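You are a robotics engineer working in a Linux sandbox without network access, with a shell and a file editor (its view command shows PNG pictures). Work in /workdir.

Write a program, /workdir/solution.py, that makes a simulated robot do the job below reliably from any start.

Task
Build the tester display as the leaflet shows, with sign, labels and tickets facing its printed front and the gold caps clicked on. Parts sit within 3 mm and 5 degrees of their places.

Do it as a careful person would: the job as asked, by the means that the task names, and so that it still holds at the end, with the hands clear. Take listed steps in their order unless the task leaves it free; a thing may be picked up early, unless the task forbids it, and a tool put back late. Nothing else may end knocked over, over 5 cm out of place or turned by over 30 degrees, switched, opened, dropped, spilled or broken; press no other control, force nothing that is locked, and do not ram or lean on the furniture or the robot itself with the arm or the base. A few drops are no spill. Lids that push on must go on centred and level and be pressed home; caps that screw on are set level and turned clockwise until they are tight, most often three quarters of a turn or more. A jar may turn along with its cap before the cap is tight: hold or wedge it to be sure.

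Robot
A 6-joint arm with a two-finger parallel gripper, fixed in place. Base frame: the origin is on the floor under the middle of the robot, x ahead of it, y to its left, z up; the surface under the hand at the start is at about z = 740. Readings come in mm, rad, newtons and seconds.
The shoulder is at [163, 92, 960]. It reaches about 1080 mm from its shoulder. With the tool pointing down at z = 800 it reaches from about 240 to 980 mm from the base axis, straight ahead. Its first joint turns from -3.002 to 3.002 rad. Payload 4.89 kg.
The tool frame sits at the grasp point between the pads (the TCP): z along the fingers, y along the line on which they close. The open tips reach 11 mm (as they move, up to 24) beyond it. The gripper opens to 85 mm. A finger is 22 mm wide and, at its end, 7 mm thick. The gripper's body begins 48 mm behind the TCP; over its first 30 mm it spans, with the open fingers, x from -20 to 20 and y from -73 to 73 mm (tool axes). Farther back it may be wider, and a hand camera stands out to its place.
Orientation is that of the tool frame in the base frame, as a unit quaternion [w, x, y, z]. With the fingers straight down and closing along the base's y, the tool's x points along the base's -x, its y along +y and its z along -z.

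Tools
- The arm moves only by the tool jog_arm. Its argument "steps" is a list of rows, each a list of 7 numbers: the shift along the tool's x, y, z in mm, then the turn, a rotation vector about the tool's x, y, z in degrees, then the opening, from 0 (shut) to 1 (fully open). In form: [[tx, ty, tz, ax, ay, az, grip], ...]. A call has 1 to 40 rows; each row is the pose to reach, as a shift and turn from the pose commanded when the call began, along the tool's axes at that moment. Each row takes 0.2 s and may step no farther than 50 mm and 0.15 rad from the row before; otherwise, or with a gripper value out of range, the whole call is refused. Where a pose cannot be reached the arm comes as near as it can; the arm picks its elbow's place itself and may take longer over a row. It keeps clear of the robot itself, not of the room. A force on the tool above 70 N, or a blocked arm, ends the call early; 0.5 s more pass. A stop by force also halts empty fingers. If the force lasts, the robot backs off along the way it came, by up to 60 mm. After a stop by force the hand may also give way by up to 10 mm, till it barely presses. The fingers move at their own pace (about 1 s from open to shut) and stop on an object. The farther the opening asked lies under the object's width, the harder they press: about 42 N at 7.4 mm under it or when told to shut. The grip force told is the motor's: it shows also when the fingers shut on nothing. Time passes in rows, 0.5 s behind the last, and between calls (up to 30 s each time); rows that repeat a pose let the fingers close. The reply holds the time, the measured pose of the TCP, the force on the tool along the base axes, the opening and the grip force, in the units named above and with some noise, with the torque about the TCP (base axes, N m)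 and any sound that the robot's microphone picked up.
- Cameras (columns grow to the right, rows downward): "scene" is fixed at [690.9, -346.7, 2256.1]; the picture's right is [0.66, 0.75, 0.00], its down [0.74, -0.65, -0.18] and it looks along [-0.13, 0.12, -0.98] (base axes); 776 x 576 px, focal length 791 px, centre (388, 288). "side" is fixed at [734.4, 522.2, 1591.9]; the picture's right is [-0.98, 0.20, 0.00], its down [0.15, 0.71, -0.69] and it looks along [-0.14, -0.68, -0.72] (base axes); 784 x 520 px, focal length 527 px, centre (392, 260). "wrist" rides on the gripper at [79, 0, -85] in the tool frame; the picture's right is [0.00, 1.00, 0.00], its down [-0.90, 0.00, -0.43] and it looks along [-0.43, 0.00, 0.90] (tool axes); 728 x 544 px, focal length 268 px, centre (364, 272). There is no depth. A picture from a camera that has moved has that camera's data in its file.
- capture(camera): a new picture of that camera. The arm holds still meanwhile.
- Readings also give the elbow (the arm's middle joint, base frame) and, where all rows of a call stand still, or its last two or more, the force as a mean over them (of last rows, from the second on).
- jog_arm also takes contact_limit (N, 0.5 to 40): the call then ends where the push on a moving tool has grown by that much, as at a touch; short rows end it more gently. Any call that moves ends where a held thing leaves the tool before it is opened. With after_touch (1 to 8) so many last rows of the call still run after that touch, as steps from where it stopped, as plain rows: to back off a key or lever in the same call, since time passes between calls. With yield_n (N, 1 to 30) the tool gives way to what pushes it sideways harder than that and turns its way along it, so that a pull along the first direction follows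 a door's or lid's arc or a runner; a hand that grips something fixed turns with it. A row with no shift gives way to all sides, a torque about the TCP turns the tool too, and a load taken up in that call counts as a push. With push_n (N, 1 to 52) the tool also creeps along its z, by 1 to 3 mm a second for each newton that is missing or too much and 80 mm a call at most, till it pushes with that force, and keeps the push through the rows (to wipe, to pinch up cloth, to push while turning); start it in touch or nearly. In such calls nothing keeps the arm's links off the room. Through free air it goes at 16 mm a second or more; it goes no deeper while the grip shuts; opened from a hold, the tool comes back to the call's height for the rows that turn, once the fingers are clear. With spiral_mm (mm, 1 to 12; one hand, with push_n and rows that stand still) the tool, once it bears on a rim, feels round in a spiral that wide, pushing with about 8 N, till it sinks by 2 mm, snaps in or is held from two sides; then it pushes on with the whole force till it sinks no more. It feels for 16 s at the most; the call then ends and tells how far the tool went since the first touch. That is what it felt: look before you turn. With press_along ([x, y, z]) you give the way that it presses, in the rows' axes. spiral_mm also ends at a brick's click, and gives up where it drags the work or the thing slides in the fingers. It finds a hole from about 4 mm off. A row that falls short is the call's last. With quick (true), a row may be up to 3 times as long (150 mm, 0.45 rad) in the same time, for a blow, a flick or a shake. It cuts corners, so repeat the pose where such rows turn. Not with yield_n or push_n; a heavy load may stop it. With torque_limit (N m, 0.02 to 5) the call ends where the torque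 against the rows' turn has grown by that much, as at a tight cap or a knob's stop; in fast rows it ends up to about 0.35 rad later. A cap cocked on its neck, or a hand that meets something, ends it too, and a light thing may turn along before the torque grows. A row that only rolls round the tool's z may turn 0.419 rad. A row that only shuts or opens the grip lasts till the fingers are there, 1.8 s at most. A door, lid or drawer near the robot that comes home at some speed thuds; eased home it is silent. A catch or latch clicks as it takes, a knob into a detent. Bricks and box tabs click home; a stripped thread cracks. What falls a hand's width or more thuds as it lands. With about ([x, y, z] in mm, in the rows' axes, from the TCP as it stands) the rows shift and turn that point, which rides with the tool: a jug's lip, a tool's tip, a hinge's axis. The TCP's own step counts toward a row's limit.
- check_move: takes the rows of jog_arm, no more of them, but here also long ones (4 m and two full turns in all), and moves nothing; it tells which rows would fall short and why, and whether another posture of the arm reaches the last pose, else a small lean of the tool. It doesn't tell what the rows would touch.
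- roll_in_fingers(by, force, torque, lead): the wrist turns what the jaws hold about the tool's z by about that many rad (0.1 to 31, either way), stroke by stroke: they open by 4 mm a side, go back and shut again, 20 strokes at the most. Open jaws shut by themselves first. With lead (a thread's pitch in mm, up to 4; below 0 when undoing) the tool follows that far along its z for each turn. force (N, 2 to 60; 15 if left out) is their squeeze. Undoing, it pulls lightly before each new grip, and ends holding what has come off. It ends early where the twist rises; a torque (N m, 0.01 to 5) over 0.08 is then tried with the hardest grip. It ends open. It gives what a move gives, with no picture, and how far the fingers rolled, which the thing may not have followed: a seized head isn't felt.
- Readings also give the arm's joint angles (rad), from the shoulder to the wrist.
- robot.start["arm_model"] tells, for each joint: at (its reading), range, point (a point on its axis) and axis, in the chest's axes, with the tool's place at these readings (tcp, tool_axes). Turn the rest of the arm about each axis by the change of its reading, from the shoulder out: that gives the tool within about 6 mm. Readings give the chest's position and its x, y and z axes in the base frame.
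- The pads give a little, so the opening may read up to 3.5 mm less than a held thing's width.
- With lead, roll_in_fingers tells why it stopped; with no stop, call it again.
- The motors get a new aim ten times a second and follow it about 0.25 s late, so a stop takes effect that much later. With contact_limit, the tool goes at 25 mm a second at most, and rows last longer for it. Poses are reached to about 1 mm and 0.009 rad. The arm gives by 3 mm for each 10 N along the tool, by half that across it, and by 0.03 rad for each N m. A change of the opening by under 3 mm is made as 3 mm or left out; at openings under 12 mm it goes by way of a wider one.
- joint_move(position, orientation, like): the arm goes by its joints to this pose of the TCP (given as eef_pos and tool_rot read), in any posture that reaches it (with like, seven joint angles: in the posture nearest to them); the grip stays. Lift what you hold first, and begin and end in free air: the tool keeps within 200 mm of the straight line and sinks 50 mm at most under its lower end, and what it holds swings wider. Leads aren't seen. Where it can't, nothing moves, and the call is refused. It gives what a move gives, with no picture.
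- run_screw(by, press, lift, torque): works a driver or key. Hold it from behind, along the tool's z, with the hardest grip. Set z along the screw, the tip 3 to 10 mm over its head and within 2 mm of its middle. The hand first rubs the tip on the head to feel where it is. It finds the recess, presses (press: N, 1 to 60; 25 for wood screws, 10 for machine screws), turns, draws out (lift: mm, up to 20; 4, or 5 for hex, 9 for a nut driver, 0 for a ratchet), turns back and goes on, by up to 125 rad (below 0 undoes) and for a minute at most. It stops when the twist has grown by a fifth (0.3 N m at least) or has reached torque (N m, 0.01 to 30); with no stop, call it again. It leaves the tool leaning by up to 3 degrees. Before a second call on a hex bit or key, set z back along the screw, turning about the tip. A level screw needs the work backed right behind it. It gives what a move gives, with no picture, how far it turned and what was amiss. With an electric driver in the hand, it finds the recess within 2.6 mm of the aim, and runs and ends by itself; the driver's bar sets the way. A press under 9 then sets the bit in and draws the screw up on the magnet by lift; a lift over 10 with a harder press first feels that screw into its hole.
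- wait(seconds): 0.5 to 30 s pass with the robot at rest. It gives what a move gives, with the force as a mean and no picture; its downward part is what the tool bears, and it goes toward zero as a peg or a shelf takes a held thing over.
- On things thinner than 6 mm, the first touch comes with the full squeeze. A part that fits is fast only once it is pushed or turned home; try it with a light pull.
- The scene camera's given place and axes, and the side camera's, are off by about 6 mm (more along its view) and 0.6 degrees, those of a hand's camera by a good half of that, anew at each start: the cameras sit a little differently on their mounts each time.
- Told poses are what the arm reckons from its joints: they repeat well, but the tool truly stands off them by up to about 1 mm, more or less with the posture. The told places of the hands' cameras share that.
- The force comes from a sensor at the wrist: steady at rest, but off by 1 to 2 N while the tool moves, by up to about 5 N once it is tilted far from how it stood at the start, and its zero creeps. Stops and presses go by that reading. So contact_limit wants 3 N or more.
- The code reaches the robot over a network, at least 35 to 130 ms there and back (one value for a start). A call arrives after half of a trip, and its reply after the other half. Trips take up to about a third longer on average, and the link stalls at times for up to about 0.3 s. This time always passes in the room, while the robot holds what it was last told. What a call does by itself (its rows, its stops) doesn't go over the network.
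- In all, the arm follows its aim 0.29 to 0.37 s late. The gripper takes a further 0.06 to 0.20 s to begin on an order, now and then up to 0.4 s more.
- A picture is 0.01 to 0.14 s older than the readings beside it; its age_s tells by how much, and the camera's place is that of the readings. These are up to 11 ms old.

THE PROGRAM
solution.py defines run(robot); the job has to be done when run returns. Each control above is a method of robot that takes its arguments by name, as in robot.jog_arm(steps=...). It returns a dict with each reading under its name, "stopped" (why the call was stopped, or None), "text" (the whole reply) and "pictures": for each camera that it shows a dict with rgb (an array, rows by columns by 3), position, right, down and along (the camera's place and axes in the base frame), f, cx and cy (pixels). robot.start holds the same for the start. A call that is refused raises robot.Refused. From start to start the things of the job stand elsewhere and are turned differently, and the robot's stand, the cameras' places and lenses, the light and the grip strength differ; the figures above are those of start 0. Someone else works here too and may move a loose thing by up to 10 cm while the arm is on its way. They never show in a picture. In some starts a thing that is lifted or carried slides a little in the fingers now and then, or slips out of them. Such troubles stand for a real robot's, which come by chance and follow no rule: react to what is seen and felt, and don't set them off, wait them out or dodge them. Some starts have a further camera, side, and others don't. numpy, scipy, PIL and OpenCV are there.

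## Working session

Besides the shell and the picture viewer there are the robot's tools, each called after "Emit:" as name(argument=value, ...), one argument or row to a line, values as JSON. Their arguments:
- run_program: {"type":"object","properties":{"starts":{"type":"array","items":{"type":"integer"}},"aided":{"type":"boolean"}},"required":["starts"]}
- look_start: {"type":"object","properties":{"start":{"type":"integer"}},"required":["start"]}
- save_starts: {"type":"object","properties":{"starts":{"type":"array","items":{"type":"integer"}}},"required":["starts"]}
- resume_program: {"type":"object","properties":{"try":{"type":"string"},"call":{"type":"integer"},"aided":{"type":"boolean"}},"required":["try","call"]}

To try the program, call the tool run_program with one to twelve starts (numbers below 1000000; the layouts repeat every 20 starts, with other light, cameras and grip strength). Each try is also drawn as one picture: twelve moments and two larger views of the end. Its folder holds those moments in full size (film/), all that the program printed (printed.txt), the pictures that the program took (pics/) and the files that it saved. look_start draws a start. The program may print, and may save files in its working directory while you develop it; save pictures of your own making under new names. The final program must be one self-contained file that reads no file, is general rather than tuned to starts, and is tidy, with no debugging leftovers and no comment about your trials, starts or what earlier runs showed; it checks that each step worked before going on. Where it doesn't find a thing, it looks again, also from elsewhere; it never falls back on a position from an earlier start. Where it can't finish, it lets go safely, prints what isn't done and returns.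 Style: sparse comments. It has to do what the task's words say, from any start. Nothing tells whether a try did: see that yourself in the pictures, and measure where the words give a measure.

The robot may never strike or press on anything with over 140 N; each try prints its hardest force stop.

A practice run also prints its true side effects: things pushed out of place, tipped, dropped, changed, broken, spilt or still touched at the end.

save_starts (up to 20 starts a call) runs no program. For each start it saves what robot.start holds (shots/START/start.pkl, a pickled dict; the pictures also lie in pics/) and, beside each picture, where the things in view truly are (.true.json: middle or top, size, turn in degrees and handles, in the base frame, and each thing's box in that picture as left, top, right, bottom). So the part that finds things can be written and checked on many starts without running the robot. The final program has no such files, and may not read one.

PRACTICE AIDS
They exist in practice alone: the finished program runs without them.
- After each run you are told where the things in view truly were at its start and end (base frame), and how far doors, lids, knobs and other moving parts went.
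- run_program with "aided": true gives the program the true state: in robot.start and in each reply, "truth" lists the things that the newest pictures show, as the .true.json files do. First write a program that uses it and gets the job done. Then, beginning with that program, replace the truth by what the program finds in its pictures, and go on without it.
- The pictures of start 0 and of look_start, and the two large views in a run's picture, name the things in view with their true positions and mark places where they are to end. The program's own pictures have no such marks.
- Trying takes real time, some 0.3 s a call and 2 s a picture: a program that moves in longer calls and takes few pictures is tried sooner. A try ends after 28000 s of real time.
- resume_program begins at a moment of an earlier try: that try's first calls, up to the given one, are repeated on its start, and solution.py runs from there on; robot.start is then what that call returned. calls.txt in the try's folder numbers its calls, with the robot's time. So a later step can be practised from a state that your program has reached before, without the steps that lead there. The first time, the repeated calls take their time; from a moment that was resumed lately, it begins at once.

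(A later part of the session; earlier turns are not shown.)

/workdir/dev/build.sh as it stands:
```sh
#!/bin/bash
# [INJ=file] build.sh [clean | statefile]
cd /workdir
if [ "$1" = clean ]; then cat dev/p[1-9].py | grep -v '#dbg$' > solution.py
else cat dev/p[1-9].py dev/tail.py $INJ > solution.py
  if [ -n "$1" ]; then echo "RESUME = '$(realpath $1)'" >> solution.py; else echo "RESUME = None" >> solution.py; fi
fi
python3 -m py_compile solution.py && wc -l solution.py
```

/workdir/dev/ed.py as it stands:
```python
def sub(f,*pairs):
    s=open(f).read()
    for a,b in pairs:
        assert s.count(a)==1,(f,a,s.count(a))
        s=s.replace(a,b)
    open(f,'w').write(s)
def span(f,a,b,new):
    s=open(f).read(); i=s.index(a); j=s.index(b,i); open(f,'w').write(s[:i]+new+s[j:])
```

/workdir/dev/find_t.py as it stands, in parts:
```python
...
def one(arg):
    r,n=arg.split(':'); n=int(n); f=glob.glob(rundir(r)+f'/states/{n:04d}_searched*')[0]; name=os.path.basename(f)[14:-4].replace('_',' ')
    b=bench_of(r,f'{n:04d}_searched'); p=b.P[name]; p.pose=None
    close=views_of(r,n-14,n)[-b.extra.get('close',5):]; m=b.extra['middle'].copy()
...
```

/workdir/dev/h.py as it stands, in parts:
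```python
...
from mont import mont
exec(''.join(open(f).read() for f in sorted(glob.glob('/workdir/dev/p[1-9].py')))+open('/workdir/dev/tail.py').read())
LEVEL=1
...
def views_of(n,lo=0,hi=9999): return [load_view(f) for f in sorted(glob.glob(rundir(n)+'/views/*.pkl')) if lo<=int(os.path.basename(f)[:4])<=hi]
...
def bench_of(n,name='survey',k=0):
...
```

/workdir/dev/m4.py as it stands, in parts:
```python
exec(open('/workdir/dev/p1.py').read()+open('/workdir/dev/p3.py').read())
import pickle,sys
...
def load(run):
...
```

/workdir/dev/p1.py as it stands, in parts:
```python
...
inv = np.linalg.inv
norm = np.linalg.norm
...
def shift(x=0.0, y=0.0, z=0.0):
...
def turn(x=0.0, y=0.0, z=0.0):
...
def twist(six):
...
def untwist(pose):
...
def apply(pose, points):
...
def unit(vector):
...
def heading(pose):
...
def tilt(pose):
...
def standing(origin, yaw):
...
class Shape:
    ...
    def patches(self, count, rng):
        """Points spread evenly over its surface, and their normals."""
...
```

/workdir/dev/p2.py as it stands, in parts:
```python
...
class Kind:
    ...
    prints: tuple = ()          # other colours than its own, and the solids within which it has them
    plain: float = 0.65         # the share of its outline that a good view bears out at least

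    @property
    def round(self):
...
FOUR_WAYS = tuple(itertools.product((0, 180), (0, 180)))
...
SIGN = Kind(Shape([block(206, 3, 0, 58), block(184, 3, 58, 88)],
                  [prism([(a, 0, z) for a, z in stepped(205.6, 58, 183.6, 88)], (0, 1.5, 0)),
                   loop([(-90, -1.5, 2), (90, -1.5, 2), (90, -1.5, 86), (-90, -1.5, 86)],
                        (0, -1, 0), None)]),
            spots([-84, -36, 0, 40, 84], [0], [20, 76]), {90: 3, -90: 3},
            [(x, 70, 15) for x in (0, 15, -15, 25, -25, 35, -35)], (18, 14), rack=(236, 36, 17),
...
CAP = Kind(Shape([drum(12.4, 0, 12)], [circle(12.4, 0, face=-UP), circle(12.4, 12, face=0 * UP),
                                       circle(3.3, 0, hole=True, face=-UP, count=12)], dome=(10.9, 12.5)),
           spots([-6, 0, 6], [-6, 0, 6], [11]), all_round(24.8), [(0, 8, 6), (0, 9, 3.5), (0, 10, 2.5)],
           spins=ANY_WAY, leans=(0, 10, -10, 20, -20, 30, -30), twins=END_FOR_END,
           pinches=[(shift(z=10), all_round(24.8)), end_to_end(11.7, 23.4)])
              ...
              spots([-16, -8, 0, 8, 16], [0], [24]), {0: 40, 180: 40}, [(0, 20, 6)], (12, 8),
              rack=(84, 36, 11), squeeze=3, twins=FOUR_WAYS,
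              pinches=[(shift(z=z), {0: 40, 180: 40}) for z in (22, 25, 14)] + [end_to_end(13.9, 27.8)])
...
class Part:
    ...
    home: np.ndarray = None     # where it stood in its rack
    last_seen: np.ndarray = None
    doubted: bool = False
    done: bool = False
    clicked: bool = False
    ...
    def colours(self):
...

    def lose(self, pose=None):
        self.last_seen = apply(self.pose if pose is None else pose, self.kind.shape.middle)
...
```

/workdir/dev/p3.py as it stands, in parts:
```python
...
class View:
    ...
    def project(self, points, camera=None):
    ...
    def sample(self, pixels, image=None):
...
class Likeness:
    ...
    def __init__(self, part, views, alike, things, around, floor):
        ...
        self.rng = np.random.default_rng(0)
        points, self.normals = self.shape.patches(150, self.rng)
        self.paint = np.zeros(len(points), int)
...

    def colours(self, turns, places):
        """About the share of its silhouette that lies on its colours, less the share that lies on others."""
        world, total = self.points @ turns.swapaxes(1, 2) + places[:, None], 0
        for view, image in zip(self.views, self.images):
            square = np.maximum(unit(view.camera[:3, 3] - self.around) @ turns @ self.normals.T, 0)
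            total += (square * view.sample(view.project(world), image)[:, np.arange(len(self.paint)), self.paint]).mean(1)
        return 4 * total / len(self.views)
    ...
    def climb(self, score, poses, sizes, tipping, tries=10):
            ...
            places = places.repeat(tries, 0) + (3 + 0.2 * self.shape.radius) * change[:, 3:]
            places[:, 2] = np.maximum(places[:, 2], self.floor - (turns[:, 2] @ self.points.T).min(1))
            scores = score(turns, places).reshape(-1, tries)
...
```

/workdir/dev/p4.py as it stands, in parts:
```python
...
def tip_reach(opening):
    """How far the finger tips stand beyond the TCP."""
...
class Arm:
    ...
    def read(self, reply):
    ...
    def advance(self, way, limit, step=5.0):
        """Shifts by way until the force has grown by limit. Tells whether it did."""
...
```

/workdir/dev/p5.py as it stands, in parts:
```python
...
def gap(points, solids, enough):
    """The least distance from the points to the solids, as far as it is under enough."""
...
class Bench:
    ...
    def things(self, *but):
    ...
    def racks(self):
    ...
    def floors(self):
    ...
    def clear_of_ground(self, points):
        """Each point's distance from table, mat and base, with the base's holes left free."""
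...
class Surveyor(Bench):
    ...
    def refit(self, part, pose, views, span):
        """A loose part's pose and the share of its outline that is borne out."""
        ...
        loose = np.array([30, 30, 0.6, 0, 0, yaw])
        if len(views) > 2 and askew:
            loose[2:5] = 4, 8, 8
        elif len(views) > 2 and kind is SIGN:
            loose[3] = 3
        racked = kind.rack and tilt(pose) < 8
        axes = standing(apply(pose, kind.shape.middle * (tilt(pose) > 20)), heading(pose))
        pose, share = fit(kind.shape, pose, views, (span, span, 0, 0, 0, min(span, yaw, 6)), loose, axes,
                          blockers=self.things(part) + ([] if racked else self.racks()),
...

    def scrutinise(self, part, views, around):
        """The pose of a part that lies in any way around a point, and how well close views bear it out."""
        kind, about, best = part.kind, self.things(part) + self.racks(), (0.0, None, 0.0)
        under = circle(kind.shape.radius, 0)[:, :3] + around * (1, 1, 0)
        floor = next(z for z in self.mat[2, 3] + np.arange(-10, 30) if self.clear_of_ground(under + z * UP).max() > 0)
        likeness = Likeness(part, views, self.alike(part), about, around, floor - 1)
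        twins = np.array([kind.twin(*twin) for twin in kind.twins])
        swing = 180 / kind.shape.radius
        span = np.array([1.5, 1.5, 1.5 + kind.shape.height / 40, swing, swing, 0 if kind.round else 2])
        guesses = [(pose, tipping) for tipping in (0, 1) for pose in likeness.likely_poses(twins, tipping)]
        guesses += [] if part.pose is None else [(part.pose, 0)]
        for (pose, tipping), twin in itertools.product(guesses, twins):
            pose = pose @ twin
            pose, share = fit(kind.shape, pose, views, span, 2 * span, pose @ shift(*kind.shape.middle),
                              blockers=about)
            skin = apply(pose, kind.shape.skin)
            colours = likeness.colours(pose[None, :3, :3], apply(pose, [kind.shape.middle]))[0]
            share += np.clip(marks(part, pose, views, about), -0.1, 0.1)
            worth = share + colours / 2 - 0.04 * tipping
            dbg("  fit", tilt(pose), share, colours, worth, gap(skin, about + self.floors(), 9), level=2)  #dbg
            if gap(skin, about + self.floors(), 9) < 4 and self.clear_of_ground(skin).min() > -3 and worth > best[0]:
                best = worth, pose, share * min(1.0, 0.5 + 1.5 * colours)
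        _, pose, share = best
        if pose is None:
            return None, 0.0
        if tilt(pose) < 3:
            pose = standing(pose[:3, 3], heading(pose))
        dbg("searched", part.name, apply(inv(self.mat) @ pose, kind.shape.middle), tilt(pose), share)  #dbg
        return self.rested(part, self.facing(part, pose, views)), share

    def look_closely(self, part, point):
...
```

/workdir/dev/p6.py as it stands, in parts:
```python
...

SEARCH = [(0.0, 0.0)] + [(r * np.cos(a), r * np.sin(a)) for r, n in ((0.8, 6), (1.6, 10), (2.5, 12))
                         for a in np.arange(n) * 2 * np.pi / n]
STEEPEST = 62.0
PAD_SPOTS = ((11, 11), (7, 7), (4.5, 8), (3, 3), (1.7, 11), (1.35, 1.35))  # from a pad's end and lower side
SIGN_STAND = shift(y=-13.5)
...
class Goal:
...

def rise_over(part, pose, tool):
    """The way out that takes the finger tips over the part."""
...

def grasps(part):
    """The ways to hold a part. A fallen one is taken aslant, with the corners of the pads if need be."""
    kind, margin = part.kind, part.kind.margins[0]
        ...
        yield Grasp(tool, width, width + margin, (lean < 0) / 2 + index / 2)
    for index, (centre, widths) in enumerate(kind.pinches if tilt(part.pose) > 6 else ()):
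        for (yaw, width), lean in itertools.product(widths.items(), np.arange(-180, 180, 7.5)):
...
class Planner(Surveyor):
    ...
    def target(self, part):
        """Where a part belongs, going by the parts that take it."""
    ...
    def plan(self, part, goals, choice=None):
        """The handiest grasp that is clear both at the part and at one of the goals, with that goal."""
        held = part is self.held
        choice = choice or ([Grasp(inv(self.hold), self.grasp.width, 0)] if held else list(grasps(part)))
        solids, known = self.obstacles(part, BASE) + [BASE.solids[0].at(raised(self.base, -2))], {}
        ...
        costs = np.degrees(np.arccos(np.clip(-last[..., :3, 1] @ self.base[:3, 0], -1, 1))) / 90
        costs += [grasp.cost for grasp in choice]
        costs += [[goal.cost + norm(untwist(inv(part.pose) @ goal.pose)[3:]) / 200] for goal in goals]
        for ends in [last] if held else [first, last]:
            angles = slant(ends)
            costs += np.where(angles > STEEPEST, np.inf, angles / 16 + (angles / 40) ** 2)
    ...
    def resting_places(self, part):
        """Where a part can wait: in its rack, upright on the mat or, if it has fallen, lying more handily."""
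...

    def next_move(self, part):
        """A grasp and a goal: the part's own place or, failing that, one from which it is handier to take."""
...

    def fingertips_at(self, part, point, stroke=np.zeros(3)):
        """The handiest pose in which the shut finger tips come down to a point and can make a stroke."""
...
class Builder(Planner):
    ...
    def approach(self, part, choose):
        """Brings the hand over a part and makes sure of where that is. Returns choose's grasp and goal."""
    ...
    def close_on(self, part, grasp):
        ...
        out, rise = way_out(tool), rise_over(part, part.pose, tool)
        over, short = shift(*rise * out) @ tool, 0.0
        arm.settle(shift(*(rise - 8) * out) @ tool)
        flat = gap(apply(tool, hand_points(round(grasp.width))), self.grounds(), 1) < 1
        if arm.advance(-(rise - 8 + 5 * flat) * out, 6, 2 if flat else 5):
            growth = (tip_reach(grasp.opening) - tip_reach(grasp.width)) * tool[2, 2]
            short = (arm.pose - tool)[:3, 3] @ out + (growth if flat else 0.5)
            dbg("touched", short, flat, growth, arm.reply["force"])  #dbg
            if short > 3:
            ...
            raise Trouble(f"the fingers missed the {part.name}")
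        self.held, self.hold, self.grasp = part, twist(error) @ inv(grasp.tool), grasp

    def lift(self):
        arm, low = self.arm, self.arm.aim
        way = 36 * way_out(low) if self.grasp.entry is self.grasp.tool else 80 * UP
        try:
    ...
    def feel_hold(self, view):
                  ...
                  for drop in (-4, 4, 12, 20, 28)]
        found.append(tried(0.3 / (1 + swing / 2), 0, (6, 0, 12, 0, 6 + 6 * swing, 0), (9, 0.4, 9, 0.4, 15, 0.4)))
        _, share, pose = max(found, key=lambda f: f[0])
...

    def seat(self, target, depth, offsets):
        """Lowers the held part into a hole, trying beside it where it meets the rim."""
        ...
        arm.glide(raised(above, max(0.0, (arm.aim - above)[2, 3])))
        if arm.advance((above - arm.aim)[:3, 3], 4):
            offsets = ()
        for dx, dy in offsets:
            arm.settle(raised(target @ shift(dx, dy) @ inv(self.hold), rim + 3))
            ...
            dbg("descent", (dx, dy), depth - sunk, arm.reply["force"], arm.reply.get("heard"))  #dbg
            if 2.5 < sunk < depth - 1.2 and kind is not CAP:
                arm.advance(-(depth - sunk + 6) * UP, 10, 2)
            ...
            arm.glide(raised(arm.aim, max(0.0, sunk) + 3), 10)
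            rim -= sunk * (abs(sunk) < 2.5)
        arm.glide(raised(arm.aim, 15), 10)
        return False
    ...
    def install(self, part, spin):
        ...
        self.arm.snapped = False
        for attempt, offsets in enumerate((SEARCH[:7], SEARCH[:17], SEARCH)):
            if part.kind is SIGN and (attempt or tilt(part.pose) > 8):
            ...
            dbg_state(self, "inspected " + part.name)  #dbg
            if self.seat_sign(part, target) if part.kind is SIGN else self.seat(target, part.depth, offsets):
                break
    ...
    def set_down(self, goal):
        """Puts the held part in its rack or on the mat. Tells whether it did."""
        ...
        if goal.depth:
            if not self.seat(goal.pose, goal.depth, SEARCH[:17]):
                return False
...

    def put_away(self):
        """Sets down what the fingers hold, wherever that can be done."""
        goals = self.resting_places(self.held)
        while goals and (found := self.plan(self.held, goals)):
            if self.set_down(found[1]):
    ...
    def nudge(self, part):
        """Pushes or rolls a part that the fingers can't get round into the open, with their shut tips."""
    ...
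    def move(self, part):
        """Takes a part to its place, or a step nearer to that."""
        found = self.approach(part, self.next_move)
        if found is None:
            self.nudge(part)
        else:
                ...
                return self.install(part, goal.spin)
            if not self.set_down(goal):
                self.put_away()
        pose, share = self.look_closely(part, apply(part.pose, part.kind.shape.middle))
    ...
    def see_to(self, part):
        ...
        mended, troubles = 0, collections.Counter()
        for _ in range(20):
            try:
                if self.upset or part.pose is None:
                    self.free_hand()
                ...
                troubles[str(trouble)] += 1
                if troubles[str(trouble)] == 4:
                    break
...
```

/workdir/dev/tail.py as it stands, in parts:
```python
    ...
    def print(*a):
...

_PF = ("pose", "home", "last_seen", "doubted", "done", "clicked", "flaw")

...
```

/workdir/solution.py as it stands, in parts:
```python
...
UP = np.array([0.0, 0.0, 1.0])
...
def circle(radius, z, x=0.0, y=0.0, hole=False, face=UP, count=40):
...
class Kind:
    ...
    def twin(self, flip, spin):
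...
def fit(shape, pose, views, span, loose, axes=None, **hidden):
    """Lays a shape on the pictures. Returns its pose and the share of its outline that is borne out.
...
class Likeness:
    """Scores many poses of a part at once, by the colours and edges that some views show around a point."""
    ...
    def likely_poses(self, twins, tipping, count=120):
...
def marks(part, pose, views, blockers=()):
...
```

View /tmp/a.png

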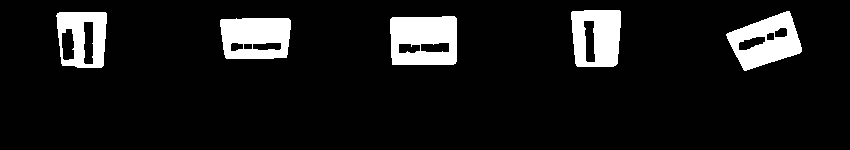

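```bash
cd /workdir; mkdir -p dev/old5; cp dev/p?.py dev/old5/; python3 - <<'E'
exec(open('/workdir/dev/ed.py').read())
# --- p2
sub('dev/p2.py',
 ("    plain: float = 0.65         # the share of its outline that a good view bears out at least\n",
  "    plain: float = 0.65         # the share of its outline that a good view bears out at least\n"
  "    search: tuple = (1, 1)      # how widely to feel for its hole, along its x and y\n"),
 ("rack=(84, 36, 11), squeeze=3, twins=FOUR_WAYS,", "rack=(84, 36, 11), squeeze=3, twins=FOUR_WAYS, search=(0.45, 0.9),"),
 ("    last_seen: np.ndarray = None\n", "    last_seen: np.ndarray = None\n    misses: tuple = ()          # tool poses in which the fingers failed to get it\n"),
 ("    def lose(self, pose=None):", '''    def at_home(self, pose):
        return self.home is not None and norm((pose - self.home)[:3, 3]) < 6 and tilt(pose) < 8

    def lose(self, pose=None):'''))
# --- p3
sub('dev/p3.py',
 ("self.shape.patches(150, self.rng)", "self.shape.patches(1200, self.rng)"),
 ("    def colours(self, turns, places):", "    def colours(self, turns, places, count=150):"),
 ("        world, total = self.points @ turns.swapaxes(1, 2) + places[:, None], 0\n        for view, image in zip(self.views, self.images):\n            square = np.maximum(unit(view.camera[:3, 3] - self.around) @ turns @ self.normals.T, 0)\n            total += (square * view.sample(view.project(world), image)[:, np.arange(len(self.paint)), self.paint]).mean(1)",
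  "        points, normals, paint = self.points[:count], self.normals[:count], self.paint[:count]\n        world, total = points @ turns.swapaxes(1, 2) + places[:, None], 0\n        for view, image in zip(self.views, self.images):\n            square = np.maximum(unit(view.camera[:3, 3] - self.around) @ turns @ normals.T, 0)\n            total += (square * view.sample(view.project(world), image)[:, np.arange(len(paint)), paint]).mean(1)"),
 ("self.floor - (turns[:, 2] @ self.points.T).min(1))", "self.floor - (turns[:, 2] @ self.points[:150].T).min(1))"))
# --- p5
sub('dev/p5.py',
 ("apply(pose, [kind.shape.middle]))[0]", "apply(pose, [kind.shape.middle]), None)[0]"),
 ("best = worth, pose, share * min(1.0, 0.5 + 1.5 * colours)", "best = worth, pose, share * min(1.0, (1 if part.at_home(pose) else 0.5) + 1.5 * colours)"),
 ('''        if len(views) > 2 and askew:
            loose[2:5] = 4, 8, 8
        elif len(views) > 2 and kind is SIGN:
            loose[3] = 3
        racked = kind.rack and tilt(pose) < 8
''','''        spans = np.array([span, span, 0, 0, 0, min(span, yaw, 6)])
        racked = kind.rack and tilt(pose) < 8
        if kind is SIGN and racked:
            loose[3], spans[3] = 3, 4 * (span < 6)
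        elif len(views) > 2 and askew:
            loose[2:5] = 4, 8, 8
'''),
 ("views, (span, span, 0, 0, 0, min(span, yaw, 6)), loose, axes,", "views, spans, loose, axes,"))
# --- p6
sub('dev/p6.py',
 ('''SEARCH = [(0.0, 0.0)] + [(r * np.cos(a), r * np.sin(a)) for r, n in ((0.8, 6), (1.6, 10), (2.5, 12))
                         for a in np.arange(n) * 2 * np.pi / n]
''',''),
 ('''def rise_over(part, pose, tool):''','''def spiral(count):
    """Offsets that cover a disc evenly, from its middle outward, and differently for each count."""
    k = np.arange(count)
    return 0.46 * np.sqrt(k)[:, None] * np.c_[np.sin(2.4 * k + count), np.cos(2.4 * k + count)]


def alike(a, b, distance, angle):
    change = untwist(inv(a) @ b)
    return norm(change[:3]) < distance and norm(change[3:]) < angle


def rise_over(part, pose, tool):'''),
 ('''def grasps(part):
    """The ways to hold a part. A fallen one is taken aslant, with the corners of the pads if need be."""''',
  '''def grasps(part, cramped=False):
    """The ways to hold a part. A fallen or cramped one is taken aslant, with the pads' corners if need be."""'''),
 ("kind.pinches if tilt(part.pose) > 6 else ()", "kind.pinches if cramped or tilt(part.pose) > 6 else ()"),
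 ("        costs += [grasp.cost for grasp in choice]\n", '''        costs += [grasp.cost for grasp in choice]
        for miss in () if held else part.misses:
            costs += 10 * (norm(first[:, :3, 3] - miss[:3, 3], axis=1) < 10)
'''))
span('dev/p6.py','    def next_move(self, part):','    def fingertips_at(', '''    def homeward(self, part, choice):
        """A grasp and a goal that take a part to its own place, or None."""
        if part.kind is SIGN and tilt(part.pose) > 8:
            return self.plan(part, [Goal(self.base @ SIGN_STAND, spin=0)], choice)
        if part.fallen and part.kind.round:
            return None
        return self.plan(part, [Goal(self.target(part) @ turn(z=spin), part.depth, spin=spin)
                                for spin in part.kind.spins], choice)

    def leads_on(self, part, pose):
        """Whether a part that rested in a pose could be taken to its place or, if it lay, be stood up."""
        present, part.pose = part.pose, pose
        choice = list(grasps(part))
        upright = [goal for goal in self.resting_places(part) if tilt(goal.pose) < 20] if part.fallen else []
        found = self.homeward(part, choice) or self.plan(part, upright, choice)
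        part.pose = present
        return found is not None

    def halfway(self, part, choice):
        """A grasp and a goal that leave a part where it is handier to take, or None."""
        goals = [goal for goal in self.resting_places(part) if not alike(goal.pose, part.pose, 15, 15)]
        tried = []
        while len(tried) < 6 and (found := self.plan(part, goals, choice)):
            if self.leads_on(part, found[1].pose):
                return found
            tried.append(found)
            goals = [goal for goal in goals if not alike(goal.pose, found[1].pose, 60, 50)]
        return tried[0] if tried else None

    def next_move(self, part):
        for cramped in (False, True)[int(tilt(part.pose) > 6):]:
            choice = list(grasps(part, cramped))
            found = self.homeward(part, choice) or self.halfway(part, choice)
            if found:
                return found
        return None

''')
sub('dev/p6.py',
 ('''        held = part is self.held
        choice = choice or''','''        if not goals:
            return None
        held = part is self.held
        choice = choice or'''),
 ("        while goals and (found := self.plan(self.held, goals)):", "        while found := self.plan(self.held, goals):"),
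 ('''    def put_away(self):
        """Sets down what the fingers hold, wherever that can be done."""
        goals = self.resting_places(self.held)
''','''    def put_away(self, rack=True):
        """Sets down what the fingers hold, wherever that can be done."""
        goals = [goal for goal in self.resting_places(self.held) if rack or not goal.depth]
'''),
 ("            if not self.set_down(goal):\n                self.put_away()", "            if not self.set_down(goal):\n                self.put_away(rack=False)"),
 ('''            growth = (tip_reach(grasp.opening) - tip_reach(grasp.width)) * tool[2, 2]
            short = (arm.pose - tool)[:3, 3] @ out + (growth if flat else 0.5)''',
  '''            growth = (tip_reach(grasp.opening) - tip_reach(grasp.width)) * tool[2, 2]
            growth -= (grasp.opening - grasp.width) / 2 * abs(tool[2, 1])
            short = (arm.pose - tool)[:3, 3] @ out + (max(growth, 0) if flat else 0.5)'''),
 ("        over, short = shift(*rise * out) @ tool, 0.0\n", "        over, short = shift(*rise * out) @ tool, 0.0\n        part.misses += (tool,)\n"),
 ("        self.held, self.hold, self.grasp = part, twist(error) @ inv(grasp.tool), grasp\n",
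  '''        self.held, self.hold, self.grasp = part, twist(error) @ inv(grasp.tool), grasp
        part.misses = ()
        if part.at_home(part.pose) and part.kind is not SIGN:
            part.home = standing(part.pose[:3, 3], heading(part.pose))
'''),
 ("        found = self.approach(part, self.next_move)\n        if found is None:\n            self.nudge(part)",
  "        found = None if part.fallen and len(part.misses) > 1 else self.approach(part, self.next_move)\n        if found is None:\n            part.misses = ()\n            self.nudge(part)"),
 ('''        found.append(tried(0.3 / (1 + swing / 2),''','''        if swing > 1:
            found.append(tried(0.03, 0, (3, 0, 3, 0, 0, 0), (3, 0.4, 3, 0.4, 0.4, 0.4)))
        found.append(tried(0.3 / (1 + swing / 2),'''),
 ("    def seat(self, target, depth, offsets):", "    def seat(self, target, depth, tries):"),
 ('''        if arm.advance((above - arm.aim)[:3, 3], 4):
            offsets = ()
        for dx, dy in offsets:''','''        blocked, doubt = arm.advance((above - arm.aim)[:3, 3], 4), 2.5
        for dx, dy in () if blocked else spiral(tries) * kind.search:'''),
 ("            if 2.5 < sunk < depth - 1.2 and kind is not CAP:", "            if doubt < sunk < depth - 1.2 and kind is not CAP:"),
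 ("            rim -= sunk * (abs(sunk) < 2.5)\n", "            if -2.5 < sunk < doubt:\n                rim, doubt = rim - sunk, 1.4\n"),
 ("        for attempt, offsets in enumerate((SEARCH[:7], SEARCH[:17], SEARCH)):", "        for attempt, tries in enumerate((7, 16, 30)):"),
 ("self.seat(target, part.depth, offsets)", "self.seat(target, part.depth, tries)"),
 ("self.seat(goal.pose, goal.depth, SEARCH[:17])", "self.seat(goal.pose, goal.depth, 16)"),
 ("                if troubles[str(trouble)] == 4:", "                if troubles[str(trouble)] == 6:"),
 ("        for _ in range(20):\n            try:\n                if self.upset", "        for _ in range(24):\n            try:\n                if self.upset"))
E
grep -n "alike" dev/p[1-6].py | head -20
```

```text
dev/p3.py:265:def evidence(view, colour, alike):
dev/p3.py:266:    """1 where a picture shows a colour, 0 where that may be one of the alike things or it is dark, else -1."""
dev/p3.py:273:    image[rows, columns] = ~view.covered(np.c_[columns, rows], alike + view.blockers)
dev/p3.py:312:    def __init__(self, part, views, alike, things, around, floor):
dev/p3.py:328:            image = np.dstack([evidence(view, colour, alike[colour]) for colour in part.colours])
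dev/p5.py:343:    def alike(self, part):
dev/p5.py:358:        likeness = Likeness(part, views, self.alike(part), about, around, floor - 1)
dev/p5.py:390:        alike = self.alike(part)
dev/p5.py:394:        images = [np.max([evidence(view, colour, alike[colour]) for colour in part.own_colours], axis=0)
dev/p6.py:35:def alike(a, b, distance, angle):
dev/p6.py:237:        goals = [goal for goal in self.resting_places(part) if not alike(goal.pose, part.pose, 15, 15)]
dev/p6.py:243:            goals = [goal for goal in goals if not alike(goal.pose, found[1].pose, 60, 50)]
```

```bash
cd /workdir; export OMP_NUM_THREADS=1 OPENBLAS_NUM_THREADS=1; sed -i 's/^def alike(a, b/def close_to(a, b/; s/if not alike(goal.pose/if not close_to(goal.pose/' dev/p6.py; sed -i 's/_PF = ("pose", "home", "last_seen",/_PF = ("pose", "home", "misses", "last_seen",/' dev/tail.py; cat > /tmp/t.py <<'E'
exec(open('dev/h.py').read())
r='21/120'; b=bench_of(r,'0557_before'); p=b.P['sign']; V=views_of(r,558,563); print(len(V))
pose,sh=b.refit(p,p.pose,V,5); print(untwist(inv(b.mat)@p.pose),untwist(inv(b.mat)@pose),sh)
for d in sorted(glob.glob('runs/02[01]*')):
    r=f"{int(d[5:8])}/{d.split('start')[1]}"
    try: b=bench_of(r,'before_sign')
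    except Exception: continue
    n=int(sorted(x for x in os.listdir(d+'/states') if 'before_sign' in x)[0][:4]); V=views_of(r,n,n+10)[:2]; p=b.P['sign']
    if p.pose is None: continue
    pose,sh=b.refit(p,p.pose,V,5); tf=d+f'/truth/{V[-1].n:04d}.pkl'
    T=[t for t in pickle.load(open(tf,'rb')) if 'sign' in t['name']] if os.path.exists(tf) else []
    print(r,untwist(inv(b.mat)@p.pose).round(1),untwist(inv(b.mat)@pose).round(1),round(sh,2),[(t['tilt'],(apply(pose,(0,0,44))-t['centre']).round(1)) for t in T])
E
python3 /tmp/t.py; python3 dev/find_t.py 21/128:905 21/128:838 21/128:1072 21/128:1087 21/128:1308 21/120:589 21/129:181 21/129:207; timeout 400 python3 dev/np_t.py 21/138:843:blue_ticket 21/129:208:left_post 21/129:70:left_post | cut -c1-130
```

```text
2
[-306.37  126.27    3.11   -1.69   -0.      0.09] [-305.92  124.95    3.61   -5.69   -0.01    0.41] 0.7449856733524355
20/107 [-305.9  124.8    3.7   -2.9   -0.    -0.2] [-305.8  124.2    4.5   -3.3   -0.    -0.1] 0.97 [(3, array([0.8, 0.2, 1.1]))]
20/110 [-305.5  124.7    3.7   -2.8   -0.    -0.1] [-304.9  124.3    3.6   -3.5   -0.    -0. ] 0.75 [(4, array([-1.1,  0.9, -0.1]))]
20/112 [-306.5  125.4    3.6   -2.6    0.    -0.3] [-305.4  125.5    4.1   -2.5    0.    -0.2] 0.84 [(3, array([0.8, 0.5, 0.7]))]
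20/113 [-306.5  125.3    3.3   -2.7   -0.     0.1] [-305.9  125.7    3.9   -2.4   -0.     0.2] 0.82 [(3, array([-0.7, -0.1,  0. ]))]
20/115 [-306.4  125.1    3.8   -2.7   -0.    -0.1] [-306.5  125.1    4.1   -3.    -0.     0. ] 0.96 [(3, array([-0.2,  0.4,  0.4]))]
20/119 [-306.7  125.1    3.6   -2.7    0.    -0.2] [-306.   124.4    4.    -3.4    0.     0. ] 0.79 [(3, array([-0.8, -0.2,  0.3]))]
21/120 [-306.4  126.3    3.1   -1.7   -0.     0.1] [-305.9  124.9    3.6   -5.7   -0.     0.4] 0.74 [(6, array([ 0.3, -0.4, -1.1]))]
21/124 [-306.   125.     3.4   -2.7   -0.    -0.1] [-305.9  124.6    3.3   -3.3   -0.     0. ] 0.82 [(3, array([-0.7, -0. , -1.1]))]
21/128 [-306.3  124.5    3.7   -2.9   -0.    -0.2] [-305.7  124.6    3.6   -3.3   -0.     0. ] 0.85 [(3, array([-0.3, -0.3,  0.2]))]
21/131 [-306.8  125.3    3.3   -2.5   -0.    -0.2] [-306.4  124.3    4.2   -3.    -0.    -0. ] 0.88 [(3, array([-0.1,  1.1,  0.6]))]
21/136 [-305.9  124.4    3.9   -2.8   -0.    -0.1] [-306.   124.3    4.5   -3.2   -0.     0. ] 0.91 [(3, array([ 0.5, -0.1,  0.8]))]
21/137 [-306.4  124.8    3.7   -2.8   -0.    -0.1] [-305.7  124.6    3.9   -3.2   -0.    -0. ] 0.96 [(3, array([ 0.6, -1.2, -0.1]))]
21/138 [-306.6  124.8    4.    -2.8    0.    -0. ] [-307.1  124.4    3.6   -3.5   -0.     0.1] 0.92 [(3, array([ 0.6,  0.1, -0.6]))]
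21/128:905 blue ticket 5v 8s share 1.04 tilt 90 true 90 err [-0.2  0.3  1.2]
21/128:838 blue ticket 4v 6s share 1.03 tilt 90 true 90 err [0.2 0.6 1.2]
21/128:1072 blue ticket 4v 6s share 0.89 tilt 180 true 180 err [-0.1  0.3  0.6]
21/128:1087 blue ticket 4v 6s share 1.00 tilt 90 true 90 err [0.4 0.2 1.2]
21/128:1308 blue ticket 4v 6s share 0.63 tilt 180 true 180 err [-0.  -0.5 -0.2]
21/120:589 sign 5v 12s share 0.00
21/129:181 left post 5v 10s share 0.87 tilt 0 true 0 err [0.5 0.  1.1]
21/129:207 left post 5v 5s share 0.00
== 21/138:843:blue_ticket [ 22.18 -27.96   0.38  -0.    -0.     0.75] tilt 0
no plan blue ticket 1
no plan blue ticket 62
plan blue ticket width 40 slants 22.50 22.50 yaw -0.00 goal 0 [-38. -12.  18.  -0.  -0.  -0.] 13.56
  1s
== 21/129:208:left_post [-340.89    4.84    4.12   -0.      0.   -179.66] tilt 0
no plan left post 1
plan left post width 20 slants 30.00 30.00 yaw -0.00 goal None [360.  20.   0.  -0.  -0.   0.] 11.27
plan left post width 20 slants 15.00 15.00 yaw 0.00 goal 0 [-114.  138.    8.    0.    0.    0.] 2.63
  0s
plan left post width 20 slants 15.00 15.00 yaw 0.00 goal 0 [-114.  138.    8.    0.    0.    0.] 2.63
  0s
== 21/129:70:left_post [  27.85  109.59   36.05 -126.76    1.13  126.76] tilt 90
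no plan left post 1
plan left post width 18 slants 7.50 7.50 yaw 60.00 goal None [-355.   94.   10.   23.   88.  -23.] 62.12
no plan left post 1
plan left post width 18 slants 37.50 52.50 yaw 89.79 goal None [-341.    5.    4.    0.   -0. -180.] 14.34
  2s
no plan left post 1
plan left post width 18 slants 37.50 52.50 yaw 89.79 goal None [-341.    5.    4.    0.   -0. -180.] 14.34
no plan left post 1
plan left post width 18 slants 37.50 52.50 yaw -30.00 goal None [-200.   40.    0.   -0.   -0.   60.] 16.08
plan left post width 20 slants 15.00 15.00 yaw -0.00 goal 0 [-114.  138.    8.   -0.    0.    0.] 2.93
  2s
plan left post width 20 slants 15.00 15.00 yaw -0.00 goal 0 [-114.  138.    8.   -0.    0.    0.] 2.93
  0s
```

```bash
cd /workdir; export OMP_NUM_THREADS=1 OPENBLAS_NUM_THREADS=1; sed -i "s/p=b.P\[name\]; p.pose=None/p=b.P[name]; p.pose=p.pose if os.environ.get('KEEP') else None/" dev/find_t.py; KEEP=1 python3 dev/find_t.py 21/120:589 21/120:673 21/129:207 21/129:272; python3 dev/find_t.py true | awk '{print $1,$2,$3,$(NF-9),$(NF-8),$(NF-7),$(NF-6),$(NF-5),$(NF-4),$(NF-3),$(NF-2),$(NF-1),$NF}' | cut -c1-100 | head -60
```

```text
21/120:589 sign 5v 14s share 0.80 tilt 6 true 6 err [-0.3 -0.3 -0.7]
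21/120:673 sign 5v 15s share 0.83 tilt 6 true 6 err [-0.2 -0.3 -0.7]
21/129:207 left post 5v 7s share 0.93 tilt 0 true 0 err [ 0.4 -0.1  1. ]
21/129:272 left post 5v 7s share 0.93 tilt 0 true 0 err [0.4 0.2 1.2]
18/0:71 left post share 0.97 tilt 94 true 94 err [-0.5 -1. -0.2]
18/21:395 right cap 5v 6s share 0.73 tilt 88 at [-214. -101. 13.]
18/7:232 right support 0.84 tilt 90 true 90 err [1.3 0. 0. ]
18/7:605 green ticket share 0.89 tilt 90 true 90 err [0.5 0.1 0.8]
19/1:69 left post share 0.97 tilt 82 true 82 err [1. 1.3 0.2]
19/1:156 sign 5v share 0.88 tilt 108 true 108 err [1. 1.4 0.2]
19/1:1408 right support share 0.63 tilt 80 true 80 err [-0.2 1.4 -0.6]
19/1:1627 green pot 0.92 tilt 0 true 0 err [ 0.8 0.8 -0.2]
19/1:1811 green ticket share 0.96 tilt 90 true 90 err [1.2 0.5 0.3]
19/2:120 sign 5v 0.54 tilt 102 true 108 err [ 1. 0.8 -0.8]
19/3:117 sign 5v 0.99 tilt 89 true 90 err [ 0.2 -0.1 0.7]awk: cmd. line:1: (FILENAME=- FNR=12) fatal: attempt to access field -3
```

```bash
cd /workdir; export OMP_NUM_THREADS=1 OPENBLAS_NUM_THREADS=1; python3 dev/find_t.py false | grep -o "share [0-9.]*" | sort | uniq -c | tail -8
```

```text
      9 share 0.00
      1 share 0.10
      1 share 0.58
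      1 share 0.92
```

```bash
cd /workdir; export OMP_NUM_THREADS=1 OPENBLAS_NUM_THREADS=1; python3 dev/find_t.py true new > /tmp/true.txt; grep -o "share [0-9.]*" /tmp/true.txt | cut -c7- | sort | tr '\n' ' '; awk '{for(i=1;i<=NF;i++) if($i=="share" && $(i+1)<0.66) print}' /tmp/true.txt;  python3 dev/find_t.py false | grep -v "share 0.00"
```

```text
0.00 0.54 0.63 0.66 0.69 0.70 0.71 0.71 0.73 0.74 0.74 0.75 0.76 0.77 0.78 0.79 0.80 0.80 0.80 0.80 0.81 0.82 0.83 0.84 0.84 0.85 0.87 0.88 0.88 0.88 0.89 0.89 0.89 0.90 0.90 0.90 0.91 0.91 0.92 0.93 0.94 0.96 0.96 0.97 0.97 0.97 0.99 1.00 1.02 1.06 19/1:1408 right support 5v 5s share 0.63 tilt 80 true 80 err [-0.2  1.4 -0.6]
19/2:120 sign 5v 14s share 0.54 tilt 102 true 108 err [ 1.   0.8 -0.8]
19/3:300 sign 5v 10s share 0.00
19/5:1500 steel cup 4v 8s share 0.10 tilt 90 at [262. -91.  21.]
19/5:1850 steel cup 4v 11s share 0.92 tilt 91 at [ 95. -64.  21.]
19/4:88 right post 5v 19s share 0.58 tilt 0 true 0 err [-57.8  28.8  18.8]
```

```bash
cd /workdir; export OMP_NUM_THREADS=1 OPENBLAS_NUM_THREADS=1; sed "s#/workdir/dev/p\[1-9\].py#/workdir/dev/old5/p[1-9].py#" dev/h.py > /tmp/h_old.py; sed "s#dev/h.py#/tmp/h_old.py#" dev/find_t.py > /tmp/find_old.py; python3 /tmp/find_old.py 19/3:300 19/2:120 19/1:1408 19/5:1850 19/4:88; NV=4 python3 dev/find_t.py 19/5:1850 19/4:88 19/2:120 19/1:1408; L=2 python3 dev/find_t.py 19/3:300 | head -20;
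```

```text
19/3:300 sign 5v 11s share 0.00
19/2:120 sign 5v 16s share 0.88 tilt 110 true 108 err [0.3 1.7 0.9]
19/1:1408 right support 5v 6s share 0.65 tilt 80 true 80 err [-0.   1.2 -0.5]
19/5:1850 steel cup 4v 10s share 0.92 tilt 91 at [ 95. -64.  21.]
19/4:88 right post 5v 17s share 0.53 tilt 0 true 0 err [-57.8  28.8  18.8]
19/5:1850 steel cup 4v 10s share 0.92 tilt 91 at [ 95. -64.  21.]
19/4:88 right post 5v 19s share 0.58 tilt 0 true 0 err [-57.8  28.8  18.8]
19/2:120 sign 5v 15s share 0.54 tilt 102 true 108 err [ 1.   0.8 -0.8]
19/1:1408 right support 5v 6s share 0.63 tilt 80 true 80 err [-0.2  1.4 -0.6]
19/3:300 sign 5v 11s share 0.00
```

View /tmp/a.png

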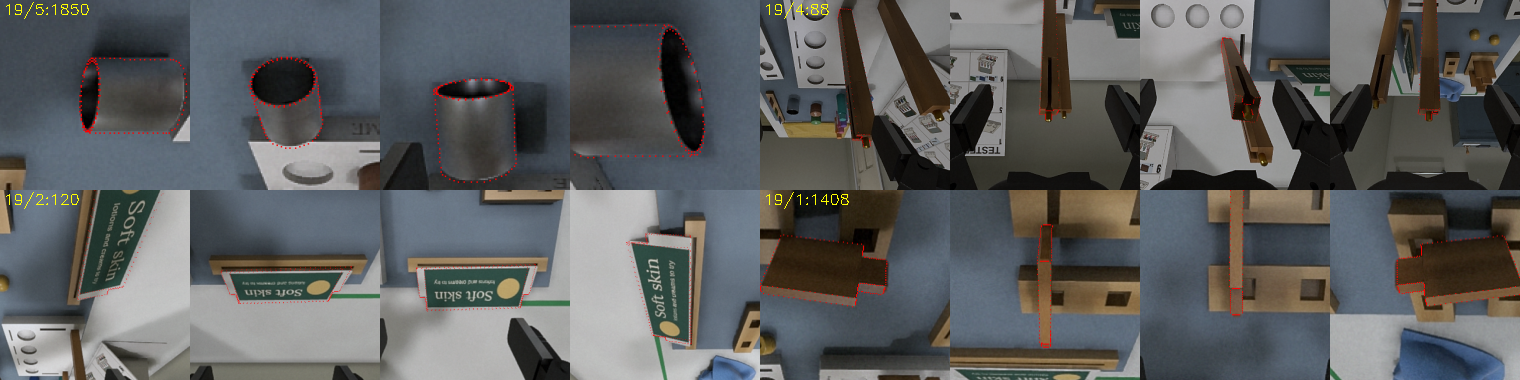

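```bash
cd /workdir; export OMP_NUM_THREADS=1 OPENBLAS_NUM_THREADS=1; python3 - <<'E'
exec(open('/workdir/dev/ed.py').read())
span('dev/p5.py','    def scrutinise(self','        if tilt(pose) < 3:\n            pose = standing(pose[:3, 3], heading(pose))\n        dbg("searched"','''    def scrutinise(self, part, views, around):
        """The pose of a part that lies in any way around a point, and how well close views bear it out."""
        kind, about = part.kind, self.things(part) + self.racks()
        under = circle(kind.shape.radius, 0)[:, :3] + around * (1, 1, 0)
        floor = next(z for z in self.mat[2, 3] + np.arange(-10, 30) if self.clear_of_ground(under + z * UP).max() > 0)
        likeness = Likeness(part, views, self.alike(part), about, around, floor - 1)
        twins = np.array([kind.twin(*twin) for twin in kind.twins])
        swing = 180 / kind.shape.radius
        span = np.array([1.5, 1.5, 1.5 + kind.shape.height / 40, swing, swing, 0 if kind.round else 2])

        def judged(pose, handicap, span):
            pose, share = fit(kind.shape, pose, views, span, 2 * span, pose @ shift(*kind.shape.middle),
                              blockers=about)
            skin = apply(pose, kind.shape.skin)
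            colours = likeness.colours(pose[None, :3, :3], apply(pose, [kind.shape.middle]), None)[0]
            share += np.clip(marks(part, pose, views, about), -0.1, 0.1)
            dbg("  fit", tilt(pose), share, colours, gap(skin, about + self.floors(), 9), level=2)  #dbg
            rests = gap(skin, about + self.floors(), 9) < 4 and self.clear_of_ground(skin).min() > -3
            return (rests * (share + colours / 2 - handicap), pose,
                    share * min(1.0, (1 if part.at_home(pose) else 0.5) + 1.5 * colours))

        guesses = [(pose, 0.04 * tipping) for tipping in (0, 1) for pose in likeness.likely_poses(twins, tipping)]
        guesses += [] if part.pose is None else [(part.pose, 0)]
        found = [judged(pose @ twin, handicap, span) for (pose, handicap), twin in itertools.product(guesses, twins)]
        found.sort(key=lambda f: -f[0])
        found += [judged(pose, 0.04, 2.5 * span) for _, pose, share in found[:2] if share < 0.75]
        worth, pose, share = max(found, key=lambda f: f[0], default=(0, None, 0))
        if worth <= 0:
            return None, 0.0
''')
E
python3 dev/find_t.py true new 19/4:88 > /tmp/true.txt; grep -o "share [0-9.]*" /tmp/true.txt | cut -c7- | sort | tr '\n' ' '; awk '{for(i=1;i<=NF;i++) if($i=="share" && $(i+1)<0.66) print}' /tmp/true.txt; tail -1 /tmp/true.txt; python3 dev/find_t.py false | grep -v "share 0.00"; dev/build.sh; python3 -c "import ast;ast.parse(open('solution.py').read())"; tail -3 solution.py; grep -n "^INJECT\|^MAX_CALLS\|^RESUME" solution.py
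```

```text
0.00 0.58 0.63 0.66 0.69 0.70 0.71 0.71 0.73 0.74 0.74 0.75 0.76 0.77 0.78 0.79 0.80 0.80 0.80 0.80 0.81 0.82 0.83 0.84 0.84 0.85 0.87 0.88 0.88 0.88 0.88 0.89 0.89 0.89 0.90 0.90 0.90 0.91 0.91 0.92 0.93 0.94 0.96 0.96 0.97 0.97 0.97 0.99 1.00 1.02 1.06 19/1:1408 right support 5v 5s share 0.63 tilt 80 true 80 err [-0.2  1.4 -0.6]
19/3:300 sign 5v 10s share 0.00
19/4:88 right post 5v 20s share 0.58 tilt 0 true 0 err [-57.8  28.8  18.8]
19/4:88 right post 5v 20s share 0.58 tilt 0 true 0 err [-57.8  28.8  18.8]
19/5:1500 steel cup 4v 8s share 0.10 tilt 90 at [262. -91.  21.]
19/5:1850 steel cup 4v 11s share 0.92 tilt 91 at [ 95. -64.  21.]
19/4:88 right post 5v 21s share 0.58 tilt 0 true 0 err [-57.8  28.8  18.8]
2523 solution.py
        dbg(_tb.format_exc())
        _print(_tb.format_exc()[-300:])
RESUME = None
2487:INJECT = {}
2488:MAX_CALLS = 1300
2523:RESUME = None
```

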